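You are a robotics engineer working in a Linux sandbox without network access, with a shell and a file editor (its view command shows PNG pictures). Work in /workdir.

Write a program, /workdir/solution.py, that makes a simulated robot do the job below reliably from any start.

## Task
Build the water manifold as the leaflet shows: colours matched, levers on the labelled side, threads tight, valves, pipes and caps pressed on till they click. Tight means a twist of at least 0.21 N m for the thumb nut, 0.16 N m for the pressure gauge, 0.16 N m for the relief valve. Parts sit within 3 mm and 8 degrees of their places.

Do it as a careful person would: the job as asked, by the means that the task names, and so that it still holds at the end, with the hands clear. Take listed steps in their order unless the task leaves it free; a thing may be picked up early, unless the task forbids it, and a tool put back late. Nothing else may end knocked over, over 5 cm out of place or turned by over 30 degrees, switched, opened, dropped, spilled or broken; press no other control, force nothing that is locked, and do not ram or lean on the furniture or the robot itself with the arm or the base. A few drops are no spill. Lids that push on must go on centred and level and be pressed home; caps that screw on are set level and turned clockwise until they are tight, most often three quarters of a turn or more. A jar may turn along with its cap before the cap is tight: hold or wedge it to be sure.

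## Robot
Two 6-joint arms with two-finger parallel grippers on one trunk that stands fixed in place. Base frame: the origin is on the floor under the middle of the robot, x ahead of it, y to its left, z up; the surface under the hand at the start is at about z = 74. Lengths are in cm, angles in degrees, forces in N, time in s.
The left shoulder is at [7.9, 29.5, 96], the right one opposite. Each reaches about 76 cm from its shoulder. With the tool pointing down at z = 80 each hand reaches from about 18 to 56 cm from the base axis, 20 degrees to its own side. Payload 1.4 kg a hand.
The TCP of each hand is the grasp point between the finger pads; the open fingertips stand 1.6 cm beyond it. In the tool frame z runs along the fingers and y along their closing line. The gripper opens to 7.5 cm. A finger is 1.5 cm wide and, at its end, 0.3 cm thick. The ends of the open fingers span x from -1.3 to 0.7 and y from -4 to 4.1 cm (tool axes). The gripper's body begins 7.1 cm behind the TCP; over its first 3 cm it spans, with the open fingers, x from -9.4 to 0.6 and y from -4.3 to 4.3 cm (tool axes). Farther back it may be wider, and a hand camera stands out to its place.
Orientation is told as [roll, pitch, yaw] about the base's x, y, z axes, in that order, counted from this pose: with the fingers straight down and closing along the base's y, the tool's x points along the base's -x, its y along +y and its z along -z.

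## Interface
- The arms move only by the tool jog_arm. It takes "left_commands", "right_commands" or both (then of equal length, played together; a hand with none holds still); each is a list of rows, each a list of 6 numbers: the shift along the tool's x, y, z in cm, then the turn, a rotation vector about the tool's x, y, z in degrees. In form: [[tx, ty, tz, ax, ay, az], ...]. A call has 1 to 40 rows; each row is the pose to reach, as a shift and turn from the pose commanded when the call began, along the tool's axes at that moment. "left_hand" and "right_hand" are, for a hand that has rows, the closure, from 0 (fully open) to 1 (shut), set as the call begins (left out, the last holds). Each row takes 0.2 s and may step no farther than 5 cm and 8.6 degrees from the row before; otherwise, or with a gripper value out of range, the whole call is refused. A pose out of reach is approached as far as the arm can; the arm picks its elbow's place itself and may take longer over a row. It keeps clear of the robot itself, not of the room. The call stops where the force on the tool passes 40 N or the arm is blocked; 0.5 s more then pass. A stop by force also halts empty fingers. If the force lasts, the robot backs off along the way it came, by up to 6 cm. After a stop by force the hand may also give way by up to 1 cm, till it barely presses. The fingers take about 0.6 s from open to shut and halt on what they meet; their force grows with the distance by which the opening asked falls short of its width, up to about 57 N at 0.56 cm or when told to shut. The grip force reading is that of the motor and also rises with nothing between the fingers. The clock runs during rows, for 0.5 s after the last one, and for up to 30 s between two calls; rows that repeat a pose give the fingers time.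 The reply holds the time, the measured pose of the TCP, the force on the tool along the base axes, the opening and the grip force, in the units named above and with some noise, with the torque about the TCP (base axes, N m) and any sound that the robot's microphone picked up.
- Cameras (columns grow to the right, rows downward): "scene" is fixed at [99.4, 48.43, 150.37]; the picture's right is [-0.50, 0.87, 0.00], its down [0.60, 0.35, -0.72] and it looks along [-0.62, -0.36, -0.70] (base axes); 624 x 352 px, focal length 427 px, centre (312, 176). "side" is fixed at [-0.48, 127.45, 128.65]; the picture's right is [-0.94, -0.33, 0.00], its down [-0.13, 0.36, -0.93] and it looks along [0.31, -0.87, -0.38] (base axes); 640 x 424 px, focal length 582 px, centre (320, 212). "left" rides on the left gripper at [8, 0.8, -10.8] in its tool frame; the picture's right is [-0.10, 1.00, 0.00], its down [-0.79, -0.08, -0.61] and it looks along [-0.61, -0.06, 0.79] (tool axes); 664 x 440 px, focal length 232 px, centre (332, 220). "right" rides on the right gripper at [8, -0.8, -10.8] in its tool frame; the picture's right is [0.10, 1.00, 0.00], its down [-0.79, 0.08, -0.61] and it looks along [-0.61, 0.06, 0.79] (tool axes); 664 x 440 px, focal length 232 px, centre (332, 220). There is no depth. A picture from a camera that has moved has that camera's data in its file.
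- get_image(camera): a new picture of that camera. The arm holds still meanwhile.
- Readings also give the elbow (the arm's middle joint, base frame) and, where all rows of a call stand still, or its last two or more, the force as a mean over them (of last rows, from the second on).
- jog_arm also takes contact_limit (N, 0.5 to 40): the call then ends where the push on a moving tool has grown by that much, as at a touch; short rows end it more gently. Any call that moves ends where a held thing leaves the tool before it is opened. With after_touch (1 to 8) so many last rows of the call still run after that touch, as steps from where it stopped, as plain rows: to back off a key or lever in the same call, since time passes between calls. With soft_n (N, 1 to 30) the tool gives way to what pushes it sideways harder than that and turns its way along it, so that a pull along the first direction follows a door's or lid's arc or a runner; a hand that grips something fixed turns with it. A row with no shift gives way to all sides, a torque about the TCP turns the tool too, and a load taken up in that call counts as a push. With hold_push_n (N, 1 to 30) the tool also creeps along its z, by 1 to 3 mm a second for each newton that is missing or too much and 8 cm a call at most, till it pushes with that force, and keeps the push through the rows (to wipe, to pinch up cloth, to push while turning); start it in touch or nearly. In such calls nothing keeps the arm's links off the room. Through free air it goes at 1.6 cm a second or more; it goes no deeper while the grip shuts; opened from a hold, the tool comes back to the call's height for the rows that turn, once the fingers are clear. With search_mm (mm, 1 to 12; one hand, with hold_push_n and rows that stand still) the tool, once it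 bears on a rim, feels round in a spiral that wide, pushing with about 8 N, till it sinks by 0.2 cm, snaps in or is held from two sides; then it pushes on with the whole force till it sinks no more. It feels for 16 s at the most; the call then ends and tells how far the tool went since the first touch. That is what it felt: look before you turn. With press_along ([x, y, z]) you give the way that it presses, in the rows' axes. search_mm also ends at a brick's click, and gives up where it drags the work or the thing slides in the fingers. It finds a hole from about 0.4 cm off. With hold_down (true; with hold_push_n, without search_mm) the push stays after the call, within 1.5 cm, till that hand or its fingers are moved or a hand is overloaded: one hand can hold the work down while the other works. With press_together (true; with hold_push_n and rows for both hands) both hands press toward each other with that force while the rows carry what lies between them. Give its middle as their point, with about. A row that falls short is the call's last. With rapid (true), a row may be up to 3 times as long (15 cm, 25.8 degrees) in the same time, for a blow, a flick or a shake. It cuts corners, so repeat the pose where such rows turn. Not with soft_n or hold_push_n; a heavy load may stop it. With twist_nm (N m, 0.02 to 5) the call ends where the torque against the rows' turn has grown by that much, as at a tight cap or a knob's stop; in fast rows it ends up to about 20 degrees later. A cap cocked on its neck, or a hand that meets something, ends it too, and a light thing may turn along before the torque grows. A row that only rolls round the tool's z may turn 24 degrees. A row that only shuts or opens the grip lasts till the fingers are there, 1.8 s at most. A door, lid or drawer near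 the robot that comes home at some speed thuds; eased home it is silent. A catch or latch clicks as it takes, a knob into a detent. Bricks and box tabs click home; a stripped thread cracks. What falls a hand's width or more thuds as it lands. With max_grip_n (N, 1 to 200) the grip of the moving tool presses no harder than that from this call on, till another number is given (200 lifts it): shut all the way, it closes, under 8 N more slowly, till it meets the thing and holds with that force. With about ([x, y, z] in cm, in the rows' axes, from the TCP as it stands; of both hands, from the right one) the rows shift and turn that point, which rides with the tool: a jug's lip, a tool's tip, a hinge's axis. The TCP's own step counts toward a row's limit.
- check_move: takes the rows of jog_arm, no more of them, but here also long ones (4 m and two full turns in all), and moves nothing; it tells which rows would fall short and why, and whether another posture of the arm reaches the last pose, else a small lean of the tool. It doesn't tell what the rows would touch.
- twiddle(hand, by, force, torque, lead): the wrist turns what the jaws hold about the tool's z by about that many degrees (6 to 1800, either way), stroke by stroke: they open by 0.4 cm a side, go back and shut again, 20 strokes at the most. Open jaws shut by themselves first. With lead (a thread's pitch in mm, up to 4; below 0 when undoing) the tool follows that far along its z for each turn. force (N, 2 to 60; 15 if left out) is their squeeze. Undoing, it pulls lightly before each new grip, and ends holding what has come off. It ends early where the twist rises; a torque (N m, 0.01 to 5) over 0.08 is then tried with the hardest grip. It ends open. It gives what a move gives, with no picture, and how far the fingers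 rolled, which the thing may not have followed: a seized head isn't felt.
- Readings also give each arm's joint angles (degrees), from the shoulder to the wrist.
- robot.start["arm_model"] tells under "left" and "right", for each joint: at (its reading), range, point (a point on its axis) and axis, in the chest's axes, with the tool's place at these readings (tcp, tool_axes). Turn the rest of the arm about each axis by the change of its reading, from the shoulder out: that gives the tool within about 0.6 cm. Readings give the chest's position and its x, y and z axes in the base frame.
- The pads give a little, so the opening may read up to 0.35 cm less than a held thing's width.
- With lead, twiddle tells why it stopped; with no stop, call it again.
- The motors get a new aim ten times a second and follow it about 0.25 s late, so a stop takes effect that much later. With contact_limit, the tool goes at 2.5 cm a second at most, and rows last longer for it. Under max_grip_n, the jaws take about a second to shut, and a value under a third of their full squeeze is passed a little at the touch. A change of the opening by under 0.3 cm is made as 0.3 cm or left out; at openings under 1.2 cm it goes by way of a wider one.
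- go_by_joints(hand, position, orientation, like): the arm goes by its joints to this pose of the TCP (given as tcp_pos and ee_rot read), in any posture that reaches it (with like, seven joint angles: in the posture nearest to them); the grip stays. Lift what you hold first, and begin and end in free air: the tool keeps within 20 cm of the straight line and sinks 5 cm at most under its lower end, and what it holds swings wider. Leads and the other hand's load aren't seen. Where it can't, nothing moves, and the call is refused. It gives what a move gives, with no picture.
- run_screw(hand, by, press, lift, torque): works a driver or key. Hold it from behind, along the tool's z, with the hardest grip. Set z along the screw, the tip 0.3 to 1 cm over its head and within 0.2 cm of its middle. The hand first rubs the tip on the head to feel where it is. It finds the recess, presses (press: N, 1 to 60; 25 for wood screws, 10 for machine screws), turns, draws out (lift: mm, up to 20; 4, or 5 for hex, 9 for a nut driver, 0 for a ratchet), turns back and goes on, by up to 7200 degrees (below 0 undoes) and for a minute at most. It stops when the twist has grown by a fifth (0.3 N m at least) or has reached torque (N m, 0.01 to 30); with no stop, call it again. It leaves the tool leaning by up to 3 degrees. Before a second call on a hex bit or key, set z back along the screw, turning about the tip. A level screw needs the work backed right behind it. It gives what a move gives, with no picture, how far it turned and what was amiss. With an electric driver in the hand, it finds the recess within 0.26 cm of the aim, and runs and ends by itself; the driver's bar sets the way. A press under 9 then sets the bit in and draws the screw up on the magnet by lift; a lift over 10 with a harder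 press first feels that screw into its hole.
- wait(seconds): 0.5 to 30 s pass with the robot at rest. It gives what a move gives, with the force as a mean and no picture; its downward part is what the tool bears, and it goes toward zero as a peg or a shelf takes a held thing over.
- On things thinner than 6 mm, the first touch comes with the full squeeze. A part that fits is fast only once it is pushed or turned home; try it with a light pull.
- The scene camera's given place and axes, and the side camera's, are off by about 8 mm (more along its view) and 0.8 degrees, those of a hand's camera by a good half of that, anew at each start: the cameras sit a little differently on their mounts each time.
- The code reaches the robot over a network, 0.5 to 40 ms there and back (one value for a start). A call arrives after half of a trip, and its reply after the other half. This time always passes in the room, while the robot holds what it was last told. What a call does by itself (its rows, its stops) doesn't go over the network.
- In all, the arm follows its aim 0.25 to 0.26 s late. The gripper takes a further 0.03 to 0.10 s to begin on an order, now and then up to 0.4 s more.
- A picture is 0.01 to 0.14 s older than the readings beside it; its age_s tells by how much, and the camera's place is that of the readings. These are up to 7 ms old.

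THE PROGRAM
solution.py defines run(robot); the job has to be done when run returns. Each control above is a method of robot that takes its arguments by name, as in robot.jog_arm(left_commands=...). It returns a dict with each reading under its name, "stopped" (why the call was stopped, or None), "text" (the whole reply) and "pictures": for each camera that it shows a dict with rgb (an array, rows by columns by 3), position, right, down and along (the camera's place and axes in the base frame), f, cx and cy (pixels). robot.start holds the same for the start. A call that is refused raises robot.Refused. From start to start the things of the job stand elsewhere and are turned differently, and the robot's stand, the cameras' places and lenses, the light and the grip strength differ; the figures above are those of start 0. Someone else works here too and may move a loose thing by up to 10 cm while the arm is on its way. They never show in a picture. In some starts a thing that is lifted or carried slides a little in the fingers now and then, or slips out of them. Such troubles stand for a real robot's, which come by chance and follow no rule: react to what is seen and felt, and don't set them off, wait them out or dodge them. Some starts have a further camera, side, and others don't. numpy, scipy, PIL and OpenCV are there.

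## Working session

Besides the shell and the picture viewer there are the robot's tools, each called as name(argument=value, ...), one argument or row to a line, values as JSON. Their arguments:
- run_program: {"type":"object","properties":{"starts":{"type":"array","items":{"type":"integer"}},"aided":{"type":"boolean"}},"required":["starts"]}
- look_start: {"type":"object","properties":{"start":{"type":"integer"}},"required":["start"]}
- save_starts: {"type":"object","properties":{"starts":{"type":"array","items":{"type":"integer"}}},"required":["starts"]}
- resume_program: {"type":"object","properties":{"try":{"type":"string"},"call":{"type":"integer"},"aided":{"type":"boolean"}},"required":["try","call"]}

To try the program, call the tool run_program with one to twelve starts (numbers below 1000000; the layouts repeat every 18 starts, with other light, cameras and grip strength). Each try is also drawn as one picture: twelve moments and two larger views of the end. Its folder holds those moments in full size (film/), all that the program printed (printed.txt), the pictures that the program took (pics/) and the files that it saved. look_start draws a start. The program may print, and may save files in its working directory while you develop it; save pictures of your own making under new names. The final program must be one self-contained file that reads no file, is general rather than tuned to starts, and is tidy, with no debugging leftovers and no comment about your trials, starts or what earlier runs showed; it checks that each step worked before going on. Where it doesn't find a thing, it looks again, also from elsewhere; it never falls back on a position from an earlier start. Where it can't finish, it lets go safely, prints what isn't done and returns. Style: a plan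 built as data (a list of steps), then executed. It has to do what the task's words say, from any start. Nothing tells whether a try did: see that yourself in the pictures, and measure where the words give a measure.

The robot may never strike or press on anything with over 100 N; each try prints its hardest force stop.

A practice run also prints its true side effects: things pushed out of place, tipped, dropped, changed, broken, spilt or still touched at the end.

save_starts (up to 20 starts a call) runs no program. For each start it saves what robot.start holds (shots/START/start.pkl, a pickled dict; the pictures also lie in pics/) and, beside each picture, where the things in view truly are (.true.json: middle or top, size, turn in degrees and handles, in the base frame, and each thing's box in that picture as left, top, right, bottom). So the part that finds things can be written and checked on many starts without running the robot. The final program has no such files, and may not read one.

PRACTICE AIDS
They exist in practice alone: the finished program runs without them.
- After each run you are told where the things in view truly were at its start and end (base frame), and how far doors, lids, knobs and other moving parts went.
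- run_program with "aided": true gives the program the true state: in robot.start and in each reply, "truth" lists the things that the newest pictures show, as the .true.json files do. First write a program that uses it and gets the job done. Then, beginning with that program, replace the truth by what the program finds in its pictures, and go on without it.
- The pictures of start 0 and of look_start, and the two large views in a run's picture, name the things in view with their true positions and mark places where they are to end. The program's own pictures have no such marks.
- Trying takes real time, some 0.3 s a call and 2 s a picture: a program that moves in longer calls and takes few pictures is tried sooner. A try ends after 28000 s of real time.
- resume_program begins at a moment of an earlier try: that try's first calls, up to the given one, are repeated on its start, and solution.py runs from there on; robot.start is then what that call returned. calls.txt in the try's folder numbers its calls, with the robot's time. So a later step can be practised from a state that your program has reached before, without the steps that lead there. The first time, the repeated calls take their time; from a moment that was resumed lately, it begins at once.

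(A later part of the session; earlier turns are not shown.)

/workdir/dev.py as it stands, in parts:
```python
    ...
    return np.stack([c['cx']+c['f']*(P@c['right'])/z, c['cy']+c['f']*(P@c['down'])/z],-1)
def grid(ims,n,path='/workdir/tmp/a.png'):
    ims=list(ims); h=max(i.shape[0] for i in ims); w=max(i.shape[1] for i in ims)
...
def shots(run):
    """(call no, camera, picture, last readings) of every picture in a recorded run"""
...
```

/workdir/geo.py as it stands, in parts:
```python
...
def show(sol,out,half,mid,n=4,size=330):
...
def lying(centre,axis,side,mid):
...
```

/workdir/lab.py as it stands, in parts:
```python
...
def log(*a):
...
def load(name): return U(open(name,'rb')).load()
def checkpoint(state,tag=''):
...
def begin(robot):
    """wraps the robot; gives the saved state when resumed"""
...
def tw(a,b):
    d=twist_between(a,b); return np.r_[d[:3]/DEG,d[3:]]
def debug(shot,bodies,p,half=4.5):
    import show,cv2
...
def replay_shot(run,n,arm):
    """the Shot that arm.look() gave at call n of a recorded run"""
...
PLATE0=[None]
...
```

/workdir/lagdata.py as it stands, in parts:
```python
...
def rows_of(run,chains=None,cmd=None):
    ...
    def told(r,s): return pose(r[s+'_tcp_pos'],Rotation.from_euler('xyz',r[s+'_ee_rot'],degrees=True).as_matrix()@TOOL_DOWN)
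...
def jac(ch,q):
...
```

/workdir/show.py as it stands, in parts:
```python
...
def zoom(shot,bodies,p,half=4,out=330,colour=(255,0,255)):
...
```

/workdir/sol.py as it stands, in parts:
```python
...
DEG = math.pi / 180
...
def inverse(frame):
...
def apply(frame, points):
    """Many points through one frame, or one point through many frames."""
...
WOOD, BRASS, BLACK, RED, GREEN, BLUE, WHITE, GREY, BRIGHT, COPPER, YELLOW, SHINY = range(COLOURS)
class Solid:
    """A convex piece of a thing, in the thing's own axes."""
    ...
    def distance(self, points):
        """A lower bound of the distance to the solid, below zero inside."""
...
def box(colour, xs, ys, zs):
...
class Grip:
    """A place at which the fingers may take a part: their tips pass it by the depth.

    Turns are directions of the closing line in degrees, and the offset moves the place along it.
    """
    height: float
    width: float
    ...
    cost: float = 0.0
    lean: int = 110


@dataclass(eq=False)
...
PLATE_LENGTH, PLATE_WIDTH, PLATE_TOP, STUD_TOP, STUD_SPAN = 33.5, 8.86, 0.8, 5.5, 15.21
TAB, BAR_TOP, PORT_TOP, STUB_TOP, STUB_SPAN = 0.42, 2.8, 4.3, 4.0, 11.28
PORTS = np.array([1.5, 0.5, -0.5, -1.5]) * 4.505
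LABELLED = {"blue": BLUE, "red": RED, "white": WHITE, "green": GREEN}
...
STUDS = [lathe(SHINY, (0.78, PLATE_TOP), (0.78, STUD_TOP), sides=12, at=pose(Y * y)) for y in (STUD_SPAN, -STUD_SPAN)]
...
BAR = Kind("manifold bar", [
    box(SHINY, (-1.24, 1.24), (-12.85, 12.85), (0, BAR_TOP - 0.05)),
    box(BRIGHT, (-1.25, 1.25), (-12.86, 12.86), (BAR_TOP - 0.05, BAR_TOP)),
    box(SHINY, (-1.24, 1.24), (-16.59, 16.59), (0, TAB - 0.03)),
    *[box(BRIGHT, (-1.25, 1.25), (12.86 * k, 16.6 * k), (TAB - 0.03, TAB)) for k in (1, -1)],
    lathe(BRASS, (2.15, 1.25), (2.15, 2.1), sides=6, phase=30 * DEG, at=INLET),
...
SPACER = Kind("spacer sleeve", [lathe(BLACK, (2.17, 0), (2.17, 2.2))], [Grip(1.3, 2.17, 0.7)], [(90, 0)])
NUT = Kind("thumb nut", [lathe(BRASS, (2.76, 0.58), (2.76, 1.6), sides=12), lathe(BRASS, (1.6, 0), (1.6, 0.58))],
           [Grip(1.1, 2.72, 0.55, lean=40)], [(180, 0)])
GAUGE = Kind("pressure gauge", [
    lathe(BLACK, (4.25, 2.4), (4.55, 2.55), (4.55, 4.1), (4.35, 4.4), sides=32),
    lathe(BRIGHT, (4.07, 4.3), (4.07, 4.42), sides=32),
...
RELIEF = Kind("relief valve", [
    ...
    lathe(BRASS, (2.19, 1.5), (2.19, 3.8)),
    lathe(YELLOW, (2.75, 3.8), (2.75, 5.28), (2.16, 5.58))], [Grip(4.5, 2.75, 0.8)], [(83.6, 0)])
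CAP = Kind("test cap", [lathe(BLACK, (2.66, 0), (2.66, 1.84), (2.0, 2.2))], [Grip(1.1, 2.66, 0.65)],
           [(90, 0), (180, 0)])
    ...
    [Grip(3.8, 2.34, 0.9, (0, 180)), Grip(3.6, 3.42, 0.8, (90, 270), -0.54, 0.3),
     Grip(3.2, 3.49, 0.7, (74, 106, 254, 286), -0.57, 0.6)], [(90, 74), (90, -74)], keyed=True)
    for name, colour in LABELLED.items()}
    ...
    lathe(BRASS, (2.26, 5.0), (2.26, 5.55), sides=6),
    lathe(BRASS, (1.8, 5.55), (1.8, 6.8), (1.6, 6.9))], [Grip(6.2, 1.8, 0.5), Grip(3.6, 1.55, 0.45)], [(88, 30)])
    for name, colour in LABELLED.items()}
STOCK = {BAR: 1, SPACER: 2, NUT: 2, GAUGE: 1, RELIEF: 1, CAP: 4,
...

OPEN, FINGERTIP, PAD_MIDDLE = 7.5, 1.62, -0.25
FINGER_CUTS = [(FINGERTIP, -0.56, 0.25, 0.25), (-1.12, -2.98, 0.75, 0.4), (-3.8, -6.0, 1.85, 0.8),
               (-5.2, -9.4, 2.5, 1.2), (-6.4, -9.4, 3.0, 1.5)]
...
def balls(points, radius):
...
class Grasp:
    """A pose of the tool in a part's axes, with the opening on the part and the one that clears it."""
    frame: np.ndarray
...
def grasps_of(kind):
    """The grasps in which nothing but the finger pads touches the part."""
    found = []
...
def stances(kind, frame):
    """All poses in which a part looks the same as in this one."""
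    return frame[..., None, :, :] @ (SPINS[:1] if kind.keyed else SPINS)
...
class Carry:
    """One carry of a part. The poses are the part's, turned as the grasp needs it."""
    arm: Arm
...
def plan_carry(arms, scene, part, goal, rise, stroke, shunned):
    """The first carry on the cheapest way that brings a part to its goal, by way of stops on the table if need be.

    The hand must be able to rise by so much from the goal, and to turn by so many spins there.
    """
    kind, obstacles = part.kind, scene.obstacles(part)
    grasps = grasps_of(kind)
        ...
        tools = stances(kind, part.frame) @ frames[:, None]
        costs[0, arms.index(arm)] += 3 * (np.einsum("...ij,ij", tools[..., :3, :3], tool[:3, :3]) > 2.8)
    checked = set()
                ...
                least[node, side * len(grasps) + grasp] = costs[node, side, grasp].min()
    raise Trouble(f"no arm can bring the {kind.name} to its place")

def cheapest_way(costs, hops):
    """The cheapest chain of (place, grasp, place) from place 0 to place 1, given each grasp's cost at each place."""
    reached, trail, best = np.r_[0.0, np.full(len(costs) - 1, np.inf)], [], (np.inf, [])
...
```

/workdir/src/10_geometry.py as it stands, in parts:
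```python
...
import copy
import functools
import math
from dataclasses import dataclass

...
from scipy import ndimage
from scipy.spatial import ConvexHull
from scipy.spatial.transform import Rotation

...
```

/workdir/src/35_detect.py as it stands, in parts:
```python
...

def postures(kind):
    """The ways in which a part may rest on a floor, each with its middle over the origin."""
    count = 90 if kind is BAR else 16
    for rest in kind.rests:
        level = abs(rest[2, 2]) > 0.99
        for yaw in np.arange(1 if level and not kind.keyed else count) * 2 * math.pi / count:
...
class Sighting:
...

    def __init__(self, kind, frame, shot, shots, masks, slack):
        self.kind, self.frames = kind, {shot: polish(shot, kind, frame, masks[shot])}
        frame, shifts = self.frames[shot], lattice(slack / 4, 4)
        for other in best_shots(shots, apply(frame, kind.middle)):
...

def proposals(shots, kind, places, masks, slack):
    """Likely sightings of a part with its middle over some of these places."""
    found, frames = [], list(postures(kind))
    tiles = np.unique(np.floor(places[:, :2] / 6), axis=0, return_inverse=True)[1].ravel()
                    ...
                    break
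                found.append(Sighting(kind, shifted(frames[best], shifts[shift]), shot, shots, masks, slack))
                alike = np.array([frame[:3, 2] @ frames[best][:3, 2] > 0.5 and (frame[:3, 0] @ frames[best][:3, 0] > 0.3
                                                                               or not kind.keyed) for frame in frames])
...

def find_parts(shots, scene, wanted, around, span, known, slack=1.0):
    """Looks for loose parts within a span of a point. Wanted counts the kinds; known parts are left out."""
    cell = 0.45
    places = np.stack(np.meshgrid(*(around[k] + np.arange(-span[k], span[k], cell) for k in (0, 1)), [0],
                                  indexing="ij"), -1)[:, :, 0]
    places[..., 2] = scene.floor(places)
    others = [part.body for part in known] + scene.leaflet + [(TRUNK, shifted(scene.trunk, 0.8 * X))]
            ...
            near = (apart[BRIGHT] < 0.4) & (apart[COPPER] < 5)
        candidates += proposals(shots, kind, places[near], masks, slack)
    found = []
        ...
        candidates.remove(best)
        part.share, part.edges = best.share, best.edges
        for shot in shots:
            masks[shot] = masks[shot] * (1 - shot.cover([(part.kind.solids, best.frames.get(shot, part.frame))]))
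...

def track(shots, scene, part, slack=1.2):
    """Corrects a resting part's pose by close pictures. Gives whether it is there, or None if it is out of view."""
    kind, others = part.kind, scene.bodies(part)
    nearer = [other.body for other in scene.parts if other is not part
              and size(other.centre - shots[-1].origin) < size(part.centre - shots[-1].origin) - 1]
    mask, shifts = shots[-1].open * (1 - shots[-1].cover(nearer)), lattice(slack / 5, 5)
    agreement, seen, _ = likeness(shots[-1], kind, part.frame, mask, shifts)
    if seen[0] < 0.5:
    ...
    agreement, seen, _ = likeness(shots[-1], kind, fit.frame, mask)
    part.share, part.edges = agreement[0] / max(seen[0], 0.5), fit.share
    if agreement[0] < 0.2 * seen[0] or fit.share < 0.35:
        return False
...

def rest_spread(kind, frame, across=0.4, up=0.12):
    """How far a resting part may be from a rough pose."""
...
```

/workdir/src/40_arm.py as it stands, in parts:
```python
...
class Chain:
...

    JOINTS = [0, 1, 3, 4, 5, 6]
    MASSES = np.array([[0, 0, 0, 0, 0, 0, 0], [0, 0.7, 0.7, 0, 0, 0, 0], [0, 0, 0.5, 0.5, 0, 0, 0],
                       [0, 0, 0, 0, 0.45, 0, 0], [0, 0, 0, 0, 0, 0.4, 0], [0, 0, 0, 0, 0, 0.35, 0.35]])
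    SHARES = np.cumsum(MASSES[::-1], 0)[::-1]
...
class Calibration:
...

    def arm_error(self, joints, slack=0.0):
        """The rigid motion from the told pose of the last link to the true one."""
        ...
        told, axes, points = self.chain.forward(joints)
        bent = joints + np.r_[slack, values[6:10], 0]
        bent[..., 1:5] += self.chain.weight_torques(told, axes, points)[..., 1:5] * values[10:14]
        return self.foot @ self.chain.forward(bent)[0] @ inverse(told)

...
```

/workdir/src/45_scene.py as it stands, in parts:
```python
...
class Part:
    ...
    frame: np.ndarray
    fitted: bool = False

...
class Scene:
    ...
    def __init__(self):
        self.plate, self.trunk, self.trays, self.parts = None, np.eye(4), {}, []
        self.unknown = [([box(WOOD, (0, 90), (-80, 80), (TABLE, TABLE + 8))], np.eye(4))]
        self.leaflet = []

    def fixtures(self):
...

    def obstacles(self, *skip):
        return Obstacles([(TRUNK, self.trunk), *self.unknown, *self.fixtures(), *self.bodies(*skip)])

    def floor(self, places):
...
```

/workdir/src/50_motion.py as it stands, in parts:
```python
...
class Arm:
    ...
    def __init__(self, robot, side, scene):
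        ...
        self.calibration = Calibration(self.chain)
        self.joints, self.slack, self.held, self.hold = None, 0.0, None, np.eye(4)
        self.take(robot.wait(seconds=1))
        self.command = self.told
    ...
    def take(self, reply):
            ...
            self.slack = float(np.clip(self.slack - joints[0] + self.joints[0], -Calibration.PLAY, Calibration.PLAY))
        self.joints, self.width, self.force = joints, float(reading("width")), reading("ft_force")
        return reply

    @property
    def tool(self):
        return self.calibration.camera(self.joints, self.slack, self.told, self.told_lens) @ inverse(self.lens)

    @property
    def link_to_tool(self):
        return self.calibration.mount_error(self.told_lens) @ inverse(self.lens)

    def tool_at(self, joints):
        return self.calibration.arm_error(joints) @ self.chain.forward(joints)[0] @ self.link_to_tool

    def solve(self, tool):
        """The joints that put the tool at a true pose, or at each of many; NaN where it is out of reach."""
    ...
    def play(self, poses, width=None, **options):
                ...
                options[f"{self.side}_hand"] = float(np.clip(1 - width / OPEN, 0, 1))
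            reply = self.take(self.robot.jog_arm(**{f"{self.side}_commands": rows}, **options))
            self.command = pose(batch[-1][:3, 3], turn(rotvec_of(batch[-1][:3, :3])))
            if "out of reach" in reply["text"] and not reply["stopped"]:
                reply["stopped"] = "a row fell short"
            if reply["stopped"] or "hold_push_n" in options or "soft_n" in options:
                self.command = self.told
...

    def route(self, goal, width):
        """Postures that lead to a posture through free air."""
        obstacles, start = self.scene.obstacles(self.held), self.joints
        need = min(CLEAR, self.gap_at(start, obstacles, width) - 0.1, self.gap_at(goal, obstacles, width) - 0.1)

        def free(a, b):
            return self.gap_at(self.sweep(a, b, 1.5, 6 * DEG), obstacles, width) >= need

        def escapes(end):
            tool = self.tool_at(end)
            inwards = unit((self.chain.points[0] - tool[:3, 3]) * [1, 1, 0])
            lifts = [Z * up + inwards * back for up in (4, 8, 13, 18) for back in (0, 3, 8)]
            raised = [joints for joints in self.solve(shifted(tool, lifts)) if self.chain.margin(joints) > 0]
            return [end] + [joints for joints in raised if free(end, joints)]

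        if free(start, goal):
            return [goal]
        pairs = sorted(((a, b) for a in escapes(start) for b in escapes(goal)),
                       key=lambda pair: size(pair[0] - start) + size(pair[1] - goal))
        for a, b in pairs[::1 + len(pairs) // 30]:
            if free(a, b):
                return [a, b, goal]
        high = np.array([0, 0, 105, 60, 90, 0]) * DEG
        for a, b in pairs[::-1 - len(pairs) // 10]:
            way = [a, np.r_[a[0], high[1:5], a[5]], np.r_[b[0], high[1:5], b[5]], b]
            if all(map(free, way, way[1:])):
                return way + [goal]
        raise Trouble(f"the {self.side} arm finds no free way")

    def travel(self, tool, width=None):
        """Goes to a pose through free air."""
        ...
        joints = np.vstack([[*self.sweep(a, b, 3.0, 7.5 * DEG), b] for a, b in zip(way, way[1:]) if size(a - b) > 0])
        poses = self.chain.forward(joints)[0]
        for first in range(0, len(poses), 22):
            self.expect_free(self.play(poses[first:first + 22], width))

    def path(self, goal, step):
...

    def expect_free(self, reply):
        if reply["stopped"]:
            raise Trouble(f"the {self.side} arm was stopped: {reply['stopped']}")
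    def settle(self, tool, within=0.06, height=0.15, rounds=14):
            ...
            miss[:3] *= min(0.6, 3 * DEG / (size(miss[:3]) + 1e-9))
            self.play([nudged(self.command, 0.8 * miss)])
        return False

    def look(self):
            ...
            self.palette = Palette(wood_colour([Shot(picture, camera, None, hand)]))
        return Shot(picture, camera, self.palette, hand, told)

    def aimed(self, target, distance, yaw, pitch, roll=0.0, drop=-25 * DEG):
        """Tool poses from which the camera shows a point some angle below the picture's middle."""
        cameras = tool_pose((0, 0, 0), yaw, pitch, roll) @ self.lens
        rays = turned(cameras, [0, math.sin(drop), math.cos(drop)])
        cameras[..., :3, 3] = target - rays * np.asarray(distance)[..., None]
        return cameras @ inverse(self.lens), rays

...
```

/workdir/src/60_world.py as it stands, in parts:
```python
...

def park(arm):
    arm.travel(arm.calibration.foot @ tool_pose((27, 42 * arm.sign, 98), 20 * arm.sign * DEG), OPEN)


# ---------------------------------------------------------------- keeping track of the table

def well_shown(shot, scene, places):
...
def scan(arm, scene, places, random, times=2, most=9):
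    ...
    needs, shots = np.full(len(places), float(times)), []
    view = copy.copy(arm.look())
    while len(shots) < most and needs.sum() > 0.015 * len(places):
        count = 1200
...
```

```bash
cd /workdir && cat > tmp/k2.py <<'E'
from lab import *
import lagdata as L
n,(scene,arms,*_)=load('runs/018_start0/ck_419.pkl')
cmd={a.side:a.command for a in arms}
R=L.rows_of('runs/024_start0',cmd=cmd)
print(len(R))
lag=np.array([r['qc']-r['q'] for r in R]); tau=np.array([-L.jac(r['chain'],r['q'])@np.r_[r['M'],r['F']] for r in R])
for j in range(6):
    ok=np.isfinite(lag[:,j]); A=np.c_[lag[ok,j],np.ones(ok.sum())]; k=np.linalg.lstsq(A,tau[ok,j],rcond=None)[0]
    print(j,'K Nm/rad',k[0].round(1),'Nm/deg',(k[0]*DEG).round(3),'off',k[1].round(2),'res',np.std(A@k-tau[ok,j]).round(2),'range deg',np.degrees([lag[ok,j].min(),lag[ok,j].max()]))
for r,l,t in list(zip(R,lag,tau))[18:48:2]: print(r['n'],r['side'],l/DEG,t,r['F'])
for a in arms: print(a.calibration.values[10:14]/DEG, np.sqrt(np.diag(a.calibration.covariance))[10:14]/DEG)
E
./py tmp/k2.py
```

```text
111
0 K Nm/rad 23.9 Nm/deg 0.417 off -0.08 res 0.34 range deg [-0.45  0.41]
1 K Nm/rad 82.0 Nm/deg 1.431 off 0.76 res 1.07 range deg [-1.34  7.72]
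2 K Nm/rad 81.0 Nm/deg 1.413 off -0.35 res 1.06 range deg [-0.8   4.07]
3 K Nm/rad 2.6 Nm/deg 0.045 off 0.21 res 0.92 range deg [-9.85  0.43]
4 K Nm/rad 10.5 Nm/deg 0.183 off -0.02 res 0.1 range deg [-0.96  0.52]
5 K Nm/rad 3.4 Nm/deg 0.06 off 0.02 res 0.08 range deg [-1.17  0.71]
446 left [ 0.19 -0.95  0.45 -0.79  0.22 -0.67] [ 0.07 -0.63 -0.24  0.07  0.03 -0.  ] [ 0.7 -0.3 -1.4]
448 left [ 0.18 -1.17  0.86 -0.99  0.23 -0.61] [ 0.29 -0.57 -0.1   0.18 -0.05 -0.  ] [ 1.3 -0.2 -1.4]
450 left [ 0.28 -1.26  0.99 -1.05  0.23 -0.56] [-0.25 -0.14  0.5   0.56  0.1  -0.09] [ 1.7 -1.9 -0.8]
454 left [ 0.41 -1.32  1.02 -0.96  0.21 -0.62] [ 0.13 -0.41  0.17  0.37  0.01 -0.04] [ 1.7 -0.9 -1.2]
456 left [ 0.39 -1.    0.82 -0.95  0.22 -0.6 ] [ 0.1  -0.51 -0.48 -0.22  0.03 -0.  ] [-0.4  0.5 -0.9]
458 left [ 0.25 -0.47  1.08 -1.54  0.12 -0.67] [ 0.24  0.31  0.25  0.06 -0.11  0.07] [0.6 0.3 0.7]
460 left [ 0.15  0.04  1.62 -2.5   0.06 -0.83] [ 0.25  2.24  1.94  0.72 -0.18 -0.03] [ 2.2 -1.   4.4]
462 left [ 0.09  0.55  1.69 -2.93  0.09 -0.74] [-0.44  3.46  2.97  1.02  0.06 -0.16] [ 2.3 -3.   7. ]
464 left [ 0.08  1.48  1.69 -3.52  0.01 -0.75] [-0.3   4.31  3.29  0.92 -0.06 -0.12] [ 1.7 -2.2  9. ]
466 left [ 0.09  2.23  1.99 -4.31  0.16 -0.31] [-0.62  5.48  3.88  0.87  0.03 -0.17] [ 0.8 -2.5 11.8]
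468 left [ 0.07  3.01  2.28 -5.08  0.04 -0.24] [-0.67  5.97  2.58 -0.59  0.08  0.06] [-4.5  1.5 14.5]
470 left [ 0.01  3.69  2.7  -5.65 -0.29 -0.13] [-0.68  6.57  3.51  0.02 -0.01  0.  ] [-2.7  0.1 15.2]
472 left [ 0.01  4.52  2.56 -5.68 -0.62  0.15] [-0.25  6.27  3.18 -0.13 -0.19  0.09] [-2.6  1.2 14.7]
474 left [ 0.04  5.11  2.9  -6.6  -0.61  0.19] [-0.33  7.24  3.05 -0.68 -0.2   0.12] [-5.2  2.8 17.5]
476 left [-0.1   5.8   3.47 -7.88 -0.8   0.06] [-0.38  8.95  3.17 -1.37 -0.3   0.23] [-8.4  5.  22.2]
[0.06 0.09 0.49 0.99] [0.02 0.07 0.13 0.26]
[0.09 0.11 0.37 0.92] [0.02 0.07 0.14 0.24]
```

```bash
cd /workdir
cat > tmp/lb.py <<'E'
from lab import *
import dev
n,(scene,arms,*_)=load('runs/024_start0/ck_486.pkl')
print([(m,c) for m,c,p,l in dev.shots('runs/024_start0')])
ims=[]
for m,c,p,l in dev.shots('runs/024_start0'):
    if m not in (505,455,449,451,453,514): continue
    arm=[a for a in arms if a.side==c][0]; sh,t=replay_shot('runs/024_start0',m,arm); arm.held=None
    fit=sight_mount(arm,sh); bar=[p for p in scene.parts if p.kind is BAR][0]; F=fit.frame@inverse(scene.plate)@bar.frame
    zs,ys=np.meshgrid(np.arange(3,-.5,-.025),np.arange(13,-13,-.025),indexing='ij')
    P=apply(F,np.dstack([0*ys-1.25,ys,zs])); im=sh.sample(sh.rgb,sh.project(P)).astype(np.uint8).copy()
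    for y in PORTS: im[:6,int((13-y)/.025)]=255
    for z in (0,1,2): im[int((3-z)/.025),:8]=255
    ims.append(im)
cv2.imwrite('tmp/a.png',np.vstack(ims)[:,:,::-1])
E
./py tmp/lb.py
```

```text
[(425, 'left'), (430, 'left'), (436, 'left'), (439, 'left'), (452, 'left'), (482, 'left'), (490, 'right'), (494, 'right'), (502, 'right'), (505, 'right'), (514, 'right'), (549, 'right'), (556, 'right')]
```

View /workdir/tmp/a.png

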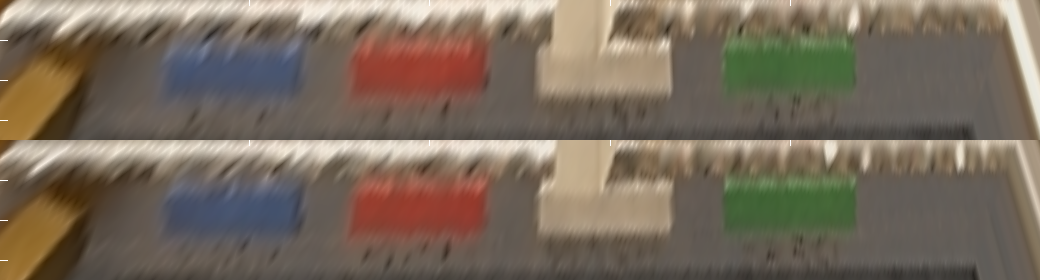

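```bash
cd /workdir && cat > tmp/lb.py <<'E'
from lab import *
import dev,show
n,(scene,arms,*_)=load('runs/024_start0/ck_486.pkl')
ims=[]
for m,c,p,l in dev.shots('runs/024_start0'):
    if m not in (452,482,505): continue
    arm=[a for a in arms if a.side==c][0]; sh,t=replay_shot('runs/024_start0',m,arm); arm.held=None
    fit=sight_mount(arm,sh); bar=[p for p in scene.parts if p.kind is BAR][0]; F=fit.frame@inverse(scene.plate)@bar.frame
    print(m,apply(inverse(F),sh.origin))
    ims.append(show.zoom(sh,[(BAR.solids[:2],F)],apply(F,(-1.5,3,1.5)),6,400))
cv2.imwrite('tmp/a.png',np.hstack(ims)[:,:,::-1])
E
./py tmp/lb.py
```

```text
452 [-11.61  -2.14  15.91]
482 [-11.85  -1.96  13.09]
505 [-9.09 -8.16 24.22]
```

View /workdir/tmp/a.png

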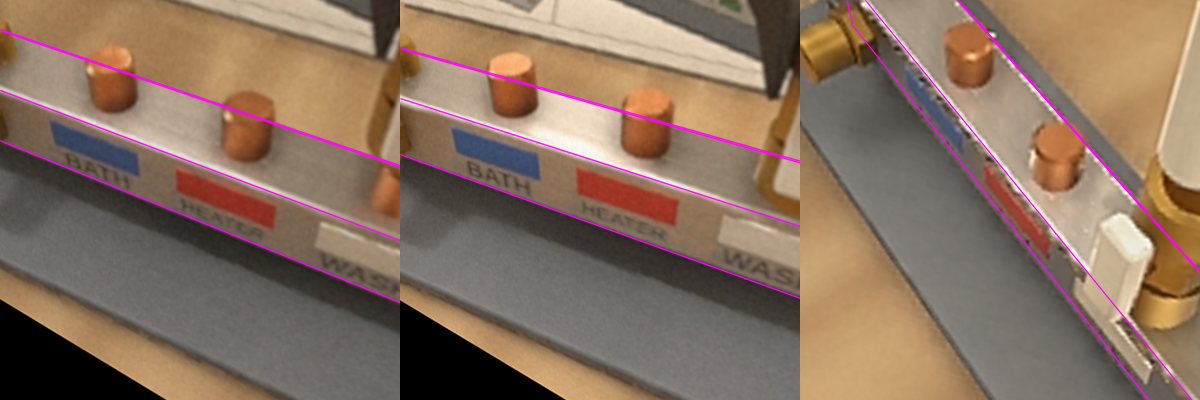

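```bash
cd /workdir && cp -r src tmp/src_v2 && python3 - <<'E'
import re
def sub(f,a,b,n=1):
    s=open(f).read(); assert a in s,(f,a); open(f,'w').write(s.replace(a,b,n))
# ---- parts
f='src/25_parts.py'
sub(f,'''    Turns are directions of the closing line in degrees, and the offset moves the place along it.
    """''','''    Turns are directions of the closing line in degrees, and the offset moves the place along it.
    An endwise grip closes along the part's axis; its turns are the directions from which the fingers come.
    """''')
sub(f,"    lean: int = 110\n","    lean: int = 110\n    endwise: bool = False\n")
sub(f,'''     Grip(3.2, 3.49, 0.7, (74, 106, 254, 286), -0.57, 0.6)], [(90, 74), (90, -74)], keyed=True)''',
'''     Grip(3.2, 3.49, 0.7, (74, 106, 254, 286), -0.57, 0.6),
     Grip(2.5, 5.0, 0.55, range(4, 360, 10), cost=1.5, endwise=True)], [(90, 74), (90, -74)], keyed=True)''')
sub(f,'''[Grip(6.2, 1.8, 0.5), Grip(3.6, 1.55, 0.45)], [(88, 30)])''','''
    [Grip(6.2, 1.8, 0.5), Grip(3.6, 1.55, 0.45, cost=0.3), Grip(3.45, 6.9, 0.45, cost=2.5, endwise=True)], [(88, 30)])''')
sub(f,"(1.6, 6.9))], \n","(1.6, 6.9))],\n")
sub(f,'''[Grip(4.5, 2.75, 0.8)], [(83.6, 0)])''','''
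    [Grip(4.5, 2.75, 0.8), Grip(2.79, 5.58, 0.55, cost=2.0, endwise=True)], [(83.6, 0)])''')
sub(f,"(2.16, 5.58))], \n","(2.16, 5.58))],\n")
# ---- detect
f='src/35_detect.py'
sub(f,'''def postures(kind):
    """The ways in which a part may rest on a floor, each with its middle over the origin."""
    count = 90 if kind is BAR else 16
    for rest in kind.rests:
''','''def postures(kind, tumbled):
    """The ways in which a part may rest, each with its middle over the origin. Squat parts stand unless tumbled."""
    count = 90 if kind is BAR else 16
    for rest in kind.rests if tumbled or kind.height > 4.5 else kind.rests[:1]:
''')
sub(f,"def proposals(shots, kind, places, masks, slack):","def proposals(shots, kind, places, masks, tumbled):")
sub(f,"list(postures(kind))","list(postures(kind, tumbled))")
sub(f,"shot, shots, masks, slack))\n                alike","shot, shots, masks))\n                alike")
sub(f,"def __init__(self, kind, frame, shot, shots, masks, slack):","def __init__(self, kind, frame, shot, shots, masks):")
sub(f,"lattice(slack / 4, 4)","lattice(0.25, 4)")
sub(f,'''def find_parts(shots, scene, wanted, around, span, known, slack=1.0):
    """Looks for loose parts within a span of a point. Wanted counts the kinds; known parts are left out."""
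    cell = 0.45
    places = np.stack(np.meshgrid(*(around[k] + np.arange(-span[k], span[k], cell) for k in (0, 1)), [0],
                                  indexing="ij"), -1)[:, :, 0]
''','''def find_parts(shots, scene, wanted, area, tumbled):
    """Looks for parts that are not yet known, in the area that some places span. Wanted counts them by kind."""
    cell, known = 0.45, scene.parts
    places = np.stack(np.meshgrid(*(np.arange(area[:, k].min() - 1, area[:, k].max() + 1, cell) for k in (0, 1)), [0],
                                  indexing="ij"), -1)[:, :, 0]
''')
sub(f,"places[near], masks, slack)","places[near], masks, tumbled)")
sub(f,"        part.share, part.edges = best.share, best.edges\n","        log('  found', part.kind.name, part.centre, part.frame[2, 2].round(2), round(best.share, 2), round(best.edges, 2))\n")
sub(f,"    part.share, part.edges = agreement[0] / max(seen[0], 0.5), fit.share\n","    log('  track', kind.name, (agreement[0] / max(seen[0], 0.5)).round(2), round(fit.share, 2), tw(part.frame, fit.frame)) if size(part.centre - shots[-1].origin) < 19 and slack != 1.0 else 0\n")
sub(f,'''def rest_spread(''','''def second_thought(shot, scene, part):
    """Gives a part another colour or turns it end for end if a close picture fits that better. Tells if it did."""
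    kind, frame = part.kind, part.frame
    lying = abs(frame[2, 2]) < 0.5 and not kind.keyed
    flipped = swing(about(Z, math.pi), part.centre) @ frame if lying else frame @ swing(about(X, math.pi), kind.middle)
    family = next((list(kinds.values()) for kinds in (VALVES, PIPES) if kind in kinds.values()), [kind])
    frames = [frame, flipped] if abs(frame[2, 2]) < 0.5 else [frame]
    mask = shot.open * (1 - shot.cover(in_front(shot, scene, part)))
    rivals = [(other, polish(shot, other, each, mask)) for other in family for each in frames]
    scores = np.array([likeness(shot, *rival, mask)[0][0] for rival in rivals])
    log('  rivals', scores) if len(scores) > 1 else 0
    if scores.max() < scores[family.index(kind) * len(frames)] + 0.08:
        return False
    part.kind, part.frame = rivals[scores.argmax()]
    return True


def rest_spread(''')
sub(f,'''def track(shots''','''def in_front(shot, scene, part):
    """The parts that may hide some of a part in a picture."""
    return [other.body for other in scene.parts
            if size(other.centre - shot.origin) < size(part.centre - shot.origin) - 1]


def track(shots''')
sub(f,'''    nearer = [other.body for other in scene.parts if other is not part
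              and size(other.centre - shots[-1].origin) < size(part.centre - shots[-1].origin) - 1]
    mask, shifts = shots[-1].open * (1 - shots[-1].cover(nearer)), lattice(slack / 5, 5)
''','''    mask, shifts = shots[-1].open * (1 - shots[-1].cover(in_front(shots[-1], scene, part))), lattice(slack / 5, 5)
''')
# ---- arm
f='src/40_arm.py'
sub(f,'''    JOINTS = [0, 1, 3, 4, 5, 6]
''','''    JOINTS = [0, 1, 3, 4, 5, 6]
    STIFFNESS = np.array([80, 80, 80, 10, 10, 10])
''')
sub(f,'''    def arm_error(self''','''    @property
    def give(self):
        """How far each joint bends for a N m without its motor telling."""
        return np.r_[0, self.values[10:14], 0]

    def arm_error(self''')
sub(f,'''        bent = joints + np.r_[slack, values[6:10], 0]
        bent[..., 1:5] += self.chain.weight_torques(told, axes, points)[..., 1:5] * values[10:14]
''','''        bent = joints + np.r_[slack, values[6:10], 0] + self.give * self.chain.weight_torques(told, axes, points)
''')
# ---- scene
f='src/45_scene.py'
sub(f,'''        self.plate, self.trunk, self.trays, self.parts = None, np.eye(4), {}, []
        self.unknown = [([box(WOOD, (0, 90), (-80, 80), (TABLE, TABLE + 8))], np.eye(4))]
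        self.leaflet = []
''','''        self.plate, self.trunk, self.leaflet, self.trays, self.parts = None, np.eye(4), [], {}, []
        self.surveyed = False

    def missing(self):
        """How many parts of each kind are not known to be anywhere."""
        counts = {kind: count - sum(part.kind is kind for part in self.parts) for kind, count in STOCK.items()}
        return {kind: count for kind, count in counts.items() if count > 0}

    def forget(self, part):
        self.parts = [other for other in self.parts if other is not part]

    def move_plate(self, frame):
        for part in self.parts:
            if part.mounted:
                part.frame = frame @ inverse(self.plate) @ part.frame
        self.plate = frame
''')
sub(f,'''    def obstacles(self, *skip):
        return Obstacles([(TRUNK, self.trunk), *self.unknown, *self.fixtures(), *self.bodies(*skip)])
''','''    def obstacles(self, *skip, wary=False):
        """What may be in the way. A wary move also keeps over all that could stand unseen on the table."""
        unseen = [(UNSEEN, np.eye(4))] if wary or not self.surveyed else []
        return Obstacles([(TRUNK, self.trunk), *unseen, *self.fixtures(), *self.bodies(*skip)])
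''')
sub(f,"    fitted: bool = False","    mounted: bool = False")
sub('src/25_parts.py',"\nOPEN, FINGERTIP","UNSEEN = [box(WOOD, (0, 90), (-80, 80), (TABLE, TABLE + 7))]\n\nOPEN, FINGERTIP")
# ---- motion
f='src/50_motion.py'
sub(f,'''        self.joints, self.slack, self.held, self.hold = None, 0.0, None, np.eye(4)
''','''        self.joints, self.slack, self.held, self.hold, self.held_width = None, 0.0, None, np.eye(4), 0.0
''')
sub(f,'''        self.joints, self.width, self.force = joints, float(reading("width")), reading("ft_force")
        return reply
''','''        self.joints, self.width, self.moment = joints, float(reading("width")), reading("moment")
        log_force(self, reading("ft_force"), reply)
        return reply
''')
sub(f,'''    @property
    def link_to_tool(self):''','''    @property
    def load(self):
        """The pose of the held part."""
        return self.tool @ self.hold

    @property
    def lead(self):
        """How far the command lies below the tool; the soft arm pushes the harder the more that is."""
        return self.told[2, 3] - self.command[2, 3]

    @property
    def link_to_tool(self):''')
sub(f,'''            reply = self.take(self.robot.jog_arm(**{f"{self.side}_commands": rows}, **options))
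''','''            try:
                reply = self.take(self.robot.jog_arm(**{f"{self.side}_commands": rows}, **options))
            except self.robot.Refused as refusal:
                raise Trouble(f"a move of the {self.side} arm was refused: {refusal}") from None
''')
sub(f,'''            if reply["stopped"] or "hold_push_n" in options or "soft_n" in options:''','''            if reply["stopped"]:''')
s=open(f).read(); a=s.index("    def route("); b=s.index("    def travel(")
s=s[:a]+'''    def route(self, goal, width):
        """Postures that lead to a posture through free air, high over the table where that can be done."""
        known, wary, start = self.scene.obstacles(self.held), self.scene.obstacles(self.held, wary=True), self.joints
        need = min(CLEAR, self.gap_at(start, known, width) - 0.1, self.gap_at(goal, known, width) - 0.1)

        def free(a, b, obstacles=known):
            return self.gap_at(self.sweep(a, b, 1.5, 6 * DEG), obstacles, width) >= need

        def escapes(end):
            tool = self.tool_at(end)
            inwards = unit((self.chain.points[0] - tool[:3, 3]) * [1, 1, 0])
            lifts = [Z * up + inwards * back for up in (3, 6, 9, 13, 18) for back in (0, 3, 8)]
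            raised = [joints for joints in self.solve(shifted(tool, lifts)) if self.chain.margin(joints) > 0]
            return [end] + [joints for joints in raised if free(end, joints)]

        if free(start, goal, known if size((self.tool_at(goal) - self.tool)[:2, 3]) < 5 else wary):
            return [goal]
        ends, high = [escapes(start), escapes(goal)], np.array([0, 105, 60, 90]) * DEG
        for obstacles in (wary, known):
            clear = [[joints for joints in each if self.gap_at(joints, obstacles, width) >= need] for each in ends]
            pairs = sorted(itertools.product(*clear), key=lambda pair: size(pair[0] - start) + size(pair[1] - goal))
            ways = pairs[::1 + len(pairs) // 20] + [[a, np.r_[a[0], high, a[5]], np.r_[b[0], high, b[5]], b]
                                                    for a, b in pairs[::-1 - len(pairs) // 8]]
            for way in ways:
                if all(free(a, b, obstacles) for a, b in zip(way, way[1:])):
                    return [*way, goal]
        raise Trouble(f"the {self.side} arm finds no free way")

'''+s[b:]
s=s.replace('''        poses = self.chain.forward(joints)[0]
        for first in range(0, len(poses), 22):
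            self.expect_free(self.play(poses[first:first + 22], width))
''','''        self.check(self.play(self.chain.forward(joints)[0], width))
''')
s=s.replace('''    def expect_free(self, reply):
        if reply["stopped"]:''','''    @property
    def emptied(self):
        """Whether the part that should be held is gone from between the fingers."""
        return self.held is not None and self.width < 0.6 * self.held_width

    def check(self, reply):
        if self.emptied:
            raise Trouble(f"the {self.held.kind.name} slipped out of the {self.side} hand")
        if reply["stopped"]:''')
s=s.replace("            self.play([nudged(self.command, 0.8 * miss)])\n","            self.check(self.play([nudged(self.command, 0.8 * miss)]))\n")
s=s.replace('''        return Shot(picture, camera, self.palette, hand, told)

''','''        return Shot(picture, camera, self.palette, hand, told)

    def torques(self, force, point):
        """The joints' torques, in N m, with which the hand exerts a force at a point."""
        _, axes, points = self.chain.forward(self.joints)
        return np.cross(axes, apply(inverse(self.calibration.foot), point) - points) @ force / 100

''')
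open(f,'w').write(s)
sub('src/10_geometry.py',"import functools\n","import functools\nimport itertools\n")
# ---- world
f='src/60_world.py'
sub(f,'''def park(arm):
    arm.travel(arm.calibration.foot @ tool_pose((27, 42 * arm.sign, 98), 20 * arm.sign * DEG), OPEN)
''','''def park(arm):
    """Takes the hand out of the way, high up at the arm's own side."""
    place = arm.calibration.foot @ tool_pose((27, 42 * arm.sign, 98), 20 * arm.sign * DEG)
    if size(twist_between(arm.tool, place)) > 3:
        arm.travel(place, None if arm.held else OPEN)
''')
sub(f,"    view = copy.copy(arm.look())\n","    view = arm.look()\n")
E
cat > src/70_plan.py <<'E'
# ---------------------------------------------------------------- choosing arms, grasps and stops on the way

SPINS = pose(rotation=about(Z, -15 * DEG * np.arange(24)))
LOWEST = hand_balls(4.0)[ConvexHull(hand_balls(4.0)[:, :3]).vertices]


@dataclass(eq=False)
class Grasp:
    """A pose of the tool in a part's axes, with the opening on the part and the one that clears it."""
    frame: np.ndarray
    width: float
    span: float
    cost: float


@functools.cache
def grasps_of(kind):
    """The grasps in which nothing but the finger pads touches the part."""
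    found = []
    for grip in kind.grips:
        leans = [0] if grip.endwise else range(-grip.lean, grip.lean + 1, 5)
        for spin, lean, roll in itertools.product(grip.turns, leans, (90, -90) if grip.endwise else [0]):
            frame = tool_pose((0, 0, grip.height), spin * DEG, lean * DEG, roll * DEG)
            sideways = frame[:3, 1] * np.sign(frame[0, 1]) * grip.offset
            frame = shifted(frame, sideways - frame[:3, 2] * (FINGERTIP - grip.depth) - frame[:3, 0] * PAD_MIDDLE)
            points = apply(frame, hand_balls(grip.width + 0.12)[:, :3])
            if min(solid.distance(points).min() for solid in kind.solids) > 0:
                span = 2 * abs(apply(inverse(frame), kind.skin)[:, 1]).max()
                found.append(Grasp(frame, grip.width, grip.width if kind is BAR else span, grip.cost))
    return found


def stances(kind, frame):
    """All poses in which a part looks the same as in this one."""
    return frame[..., None, :, :] @ (SPINS[:1] if kind.keyed else SPINS)


def reach_costs(arm, tools, rises):
    """About what it costs the arm to stand at these heights over each pose; infinite where it cannot."""
    costs = np.full(tools.shape[:-2], np.inf)
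    likely = (abs(tools[..., 2, 1]) < 0.2) & (tools[..., 2, 2] < 0.2)
    lowest = (tools[likely][:, 2, :3] @ LOWEST[:, :3].T - LOWEST[:, 3]).min(-1) + tools[likely][:, 2, 3]
    likely[likely] = lowest > TABLE + 0.1
    if likely.any():
        tools = tools[likely]
        usual = arm.solve(arm.calibration.foot @ tool_pose((42, 12 * arm.sign, 79), pitch=-15 * DEG))
        links = inverse(arm.calibration.arm_error(usual)) @ tools @ inverse(arm.link_to_tool)
        joints = np.array([arm.chain.backward(shifted(links, rise * Z)) for rise in rises])
        margin = arm.chain.margin(joints).min(0)
        costs[likely] = np.where(margin > 3.5 * DEG, 2 * np.exp(-margin / (5 * DEG))
                                 + np.arccos(-tools[:, 2, 2].clip(-1, 1)) ** 2 + 6 * abs(tools[:, 2, 1])
                                 + 0.08 * np.nan_to_num(joints[0, :, 5]) ** 2, np.inf)
    return costs


def room(arm, tool, width, obstacles, rise):
    """The hand's least gap on the way straight up from a pose; below zero if it touches there or cannot reach."""
    joints = arm.solve(shifted(tool, [0 * Z, rise * Z]))
    if arm.chain.margin(joints).min() < 3 * DEG:
        return -1.0
    spheres = arm.balls_at(joints[0], width)
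    if obstacles.gap(spheres, 0.1) < 0.08:
        return -1.0
    return obstacles.gap(np.vstack([spheres + [0, 0, up, 0] for up in np.arange(0.7, rise + 0.7, 0.8)]), 1.0)


@dataclass
class Carry:
    """One carry of a part. The poses are the part's, turned as the grasp needs it."""
    arm: Arm
    grasp: Grasp
    start: np.ndarray
    end: np.ndarray
    final: bool


def free_spots(arms, scene, part):
    """A few places on the bare table at which a part may be set down: before the plate, and near each arm."""
    spots = apply(scene.plate, np.c_[tuple(combinations(np.arange(-20, 10, 1.5), np.arange(-54, 55, 1.5), [0]))])
    spots[:, 2] = scene.floor(spots)
    obstacles, radius = scene.obstacles(part), part.kind.reach + 1.2
    ring = turned(about(Z, np.arange(16) * math.pi / 8), X * radius)
    around = np.vstack([balls(np.vstack([ring, ring * 0.65, ring * 0.3]) + 0.7 * Z, 0.3), [[0, 0, radius + 2, radius]]])
    wishes = [apply(scene.plate, (x, y, 0)) for x, y in [(-11, 0), (-11, 9), (-11, -9), (-16, 0)]]
    wishes += [apply(arm.calibration.foot, (x, y * arm.sign, TABLE)) for arm in arms for x, y in [(30, 8), (38, 30)]]
    chosen = []
    for wish in wishes:
        for spot in spots[np.argsort(np.linalg.norm(spots - wish, axis=1))[:150]]:
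            if all(size(spot - other) > 3.5 for other in chosen) and obstacles.gap(around + [*spot, 0], 0.4) > 0.3:
                chosen.append(spot)
                break
    return chosen


def free_stops(arms, scene, part):
    """Poses in which a part may be set down on its way."""
    kind = part.kind
    if kind is BAR:
        return [part.frame]
    frames = [pose(rotation=about(Z, yaw * DEG)) @ rest for rest in kind.rests
              for yaw in (range(0, 360, 20) if kind.keyed or abs(rest[2, 2]) < 0.99 else [0])]
    return [shifted(frame, spot) for spot in free_spots(arms, scene, part) for frame in frames]


def plan_stop(arms, scene, arm):
    """Where the arm can set down the part that it holds, as it holds it."""
    part, obstacles = arm.held, scene.obstacles(arm.held)
    poses = stances(part.kind, np.array(free_stops(arms, scene, part))).reshape(-1, 4, 4)
    tools = poses @ inverse(arm.hold)
    costs = reach_costs(arm, tools, [0, 5])
    for k in np.argsort(costs)[:min(np.isfinite(costs).sum(), 200)]:
        if room(arm, tools[k], min(arm.width + 1, OPEN), obstacles, 5.0) > 0.2:
            return poses[k]
    raise Trouble(f"the {arm.side} arm finds no place to set the {part.kind.name} down")


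def plan_carry(arms, scene, part, goal, rise, stroke, shunned):
    """The first carry on the cheapest way that brings a part to its goal, by way of stops on the table if need be.

    The hand must be able to rise by so much from the goal, and to turn by so many spins there.
    Grasps like the shunned carries' cost more.
    """
    kind, obstacles = part.kind, scene.obstacles(part)
    grasps = grasps_of(kind)
    frames, extra = np.array([grasp.frame for grasp in grasps]), np.array([grasp.cost for grasp in grasps])

    def priced(poses, rises):
        tools = stances(kind, np.array(poses))[:, None] @ frames[:, None]
        return np.stack([reach_costs(arm, tools, rises) + extra[:, None] / 2 for arm in arms], 1)

    poses, costs = [part.frame, goal], np.vstack([priced([part.frame], [0, 5]), priced([goal], [0, rise])])
    costs[1] = np.mean([np.roll(costs[1], -k, -1) for k in range(stroke + 1)], 0) * 2
    for carry in shunned:
        for node, frame in enumerate((carry.start, carry.end)):
            tools = stances(kind, poses[node]) @ frames[:, None]
            alike = np.einsum("...ij,ij", tools[..., :3, :3], (frame @ carry.grasp.frame)[:3, :3]) > 2.8
            costs[node, arms.index(carry.arm)] += 1.5 * alike
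    checked = set()

    def holds(node, side, grasp):
        """Puts the hand's room into a grasp's cost at a place. Gives whether the cost stays as it was."""
        entry = (node, side, grasp, costs[node, side, grasp].argmin())
        if entry in checked:
            return True
        checked.add(entry)
        tools = stances(kind, poses[node])[(entry[3] + np.arange(stroke + 1 if node == 1 else 1)) % 24] @ frames[grasp]
        width, gap = min(grasps[grasp].span + (0.5 if node == 1 else 0.8), OPEN), 1.0
        for tool, height in zip(tools, [rise if node == 1 else 5.0] + [0.5] * stroke):
            gap = min(gap, room(arms[side], tool, width, obstacles, height)) if gap > 0 else gap
        costs[entry] += np.inf if gap < 0.08 else 2 * (1 - gap) ** 2
        return gap >= 1

    for hops, limit in ((1, 5.0), (5, np.inf)):
        if hops > 1:
            poses += free_stops(arms, scene, part)
            costs = np.vstack([costs, *[priced(poses[k:k + 20], [2.5]) for k in range(2, len(poses), 20)]])
        least = costs.min(-1).reshape(len(poses), -1)
        for _ in range(4000):
            total, way = cheapest_way(least, hops)
            if not total < limit:
                break
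            entries = [(node, *divmod(link, len(grasps))) for a, link, b in way for node in (a, b)]
            if all([holds(*entry) for entry in entries]):
                (_, side, grasp), (node, _, _) = entries[:2]
                start, end = (stances(kind, poses[k])[costs[k, side, grasp].argmin()] for k in (0, node))
                return Carry(arms[side], grasps[grasp], start, end, node == 1)
            for node, side, grasp in entries:
                least[node, side * len(grasps) + grasp] = costs[node, side, grasp].min()
        log_plan(costs, hops, len(checked))
    raise Trouble(f"no arm can bring the {kind.name} to its place")


def cheapest_way(costs, hops):
    """The cheapest chain of (place, grasp, place) from place 0 to place 1, given each grasp's cost at each place."""
    reached, trail, best = np.r_[0.0, np.full(len(costs) - 1, np.inf)], [], (np.inf, [])
    while len(trail) < hops and reached.min() < best[0]:
        taken = reached[:, None] + costs
        put = taken.min(0) + costs
        trail.append((taken.argmin(0), put.argmin(1)))
        reached = put.min(1)
        if reached[1] < best[0]:
            way, node = [], 1
            for sources, links in trail[::-1]:
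                way.insert(0, (sources[links[node]], links[node], node))
                node = way[0][0]
            best = (reached[1], way)
        reached[:2] = np.inf
        reached += 3.0
    return best


E
cat > src/80_skills.py <<'E'
# ---------------------------------------------------------------- picking up and putting down

PINCH = np.array([PAD_MIDDLE, 0, FINGERTIP - 0.7])


class Gone(Trouble):
    """A part is not where it was thought to be."""


def standoff(arm, tool, width, least):
    """The lowest pose above this one, and at least so far above it, that is well clear of everything."""
    obstacles = arm.scene.obstacles(arm.held)
    poses = shifted(tool, Z * (least + np.arange(-2.1, 9, 0.7)[:, None]))
    joints = arm.solve(poses)
    gaps = [arm.gap_at(each, obstacles, width) if arm.chain.margin(each) > 2 * DEG else -9 for each in joints]
    return poses[np.argmax(np.minimum(gaps, CLEAR) - 0.5 * (poses[:, 2, 3] < tool[2, 3] + least - 0.1)
                           * (tool[2, 3] + least + 3 - poses[:, 2, 3]))]


def opening_for(arm, span, tool, part):
    """An opening that leaves about as much room beside a part as beside its neighbours."""
    margins, obstacles = np.array([0.25, 0.4, 0.6, 0.9, 1.3]), arm.scene.obstacles(part)
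    widths = np.minimum(span + 2 * margins, OPEN)
    gaps = [room(arm, tool, width, obstacles, 4.0) for width in widths]
    return widths[np.argmax(np.minimum(gaps, margins) + 0.1 * margins)]


def headroom(part, tool):
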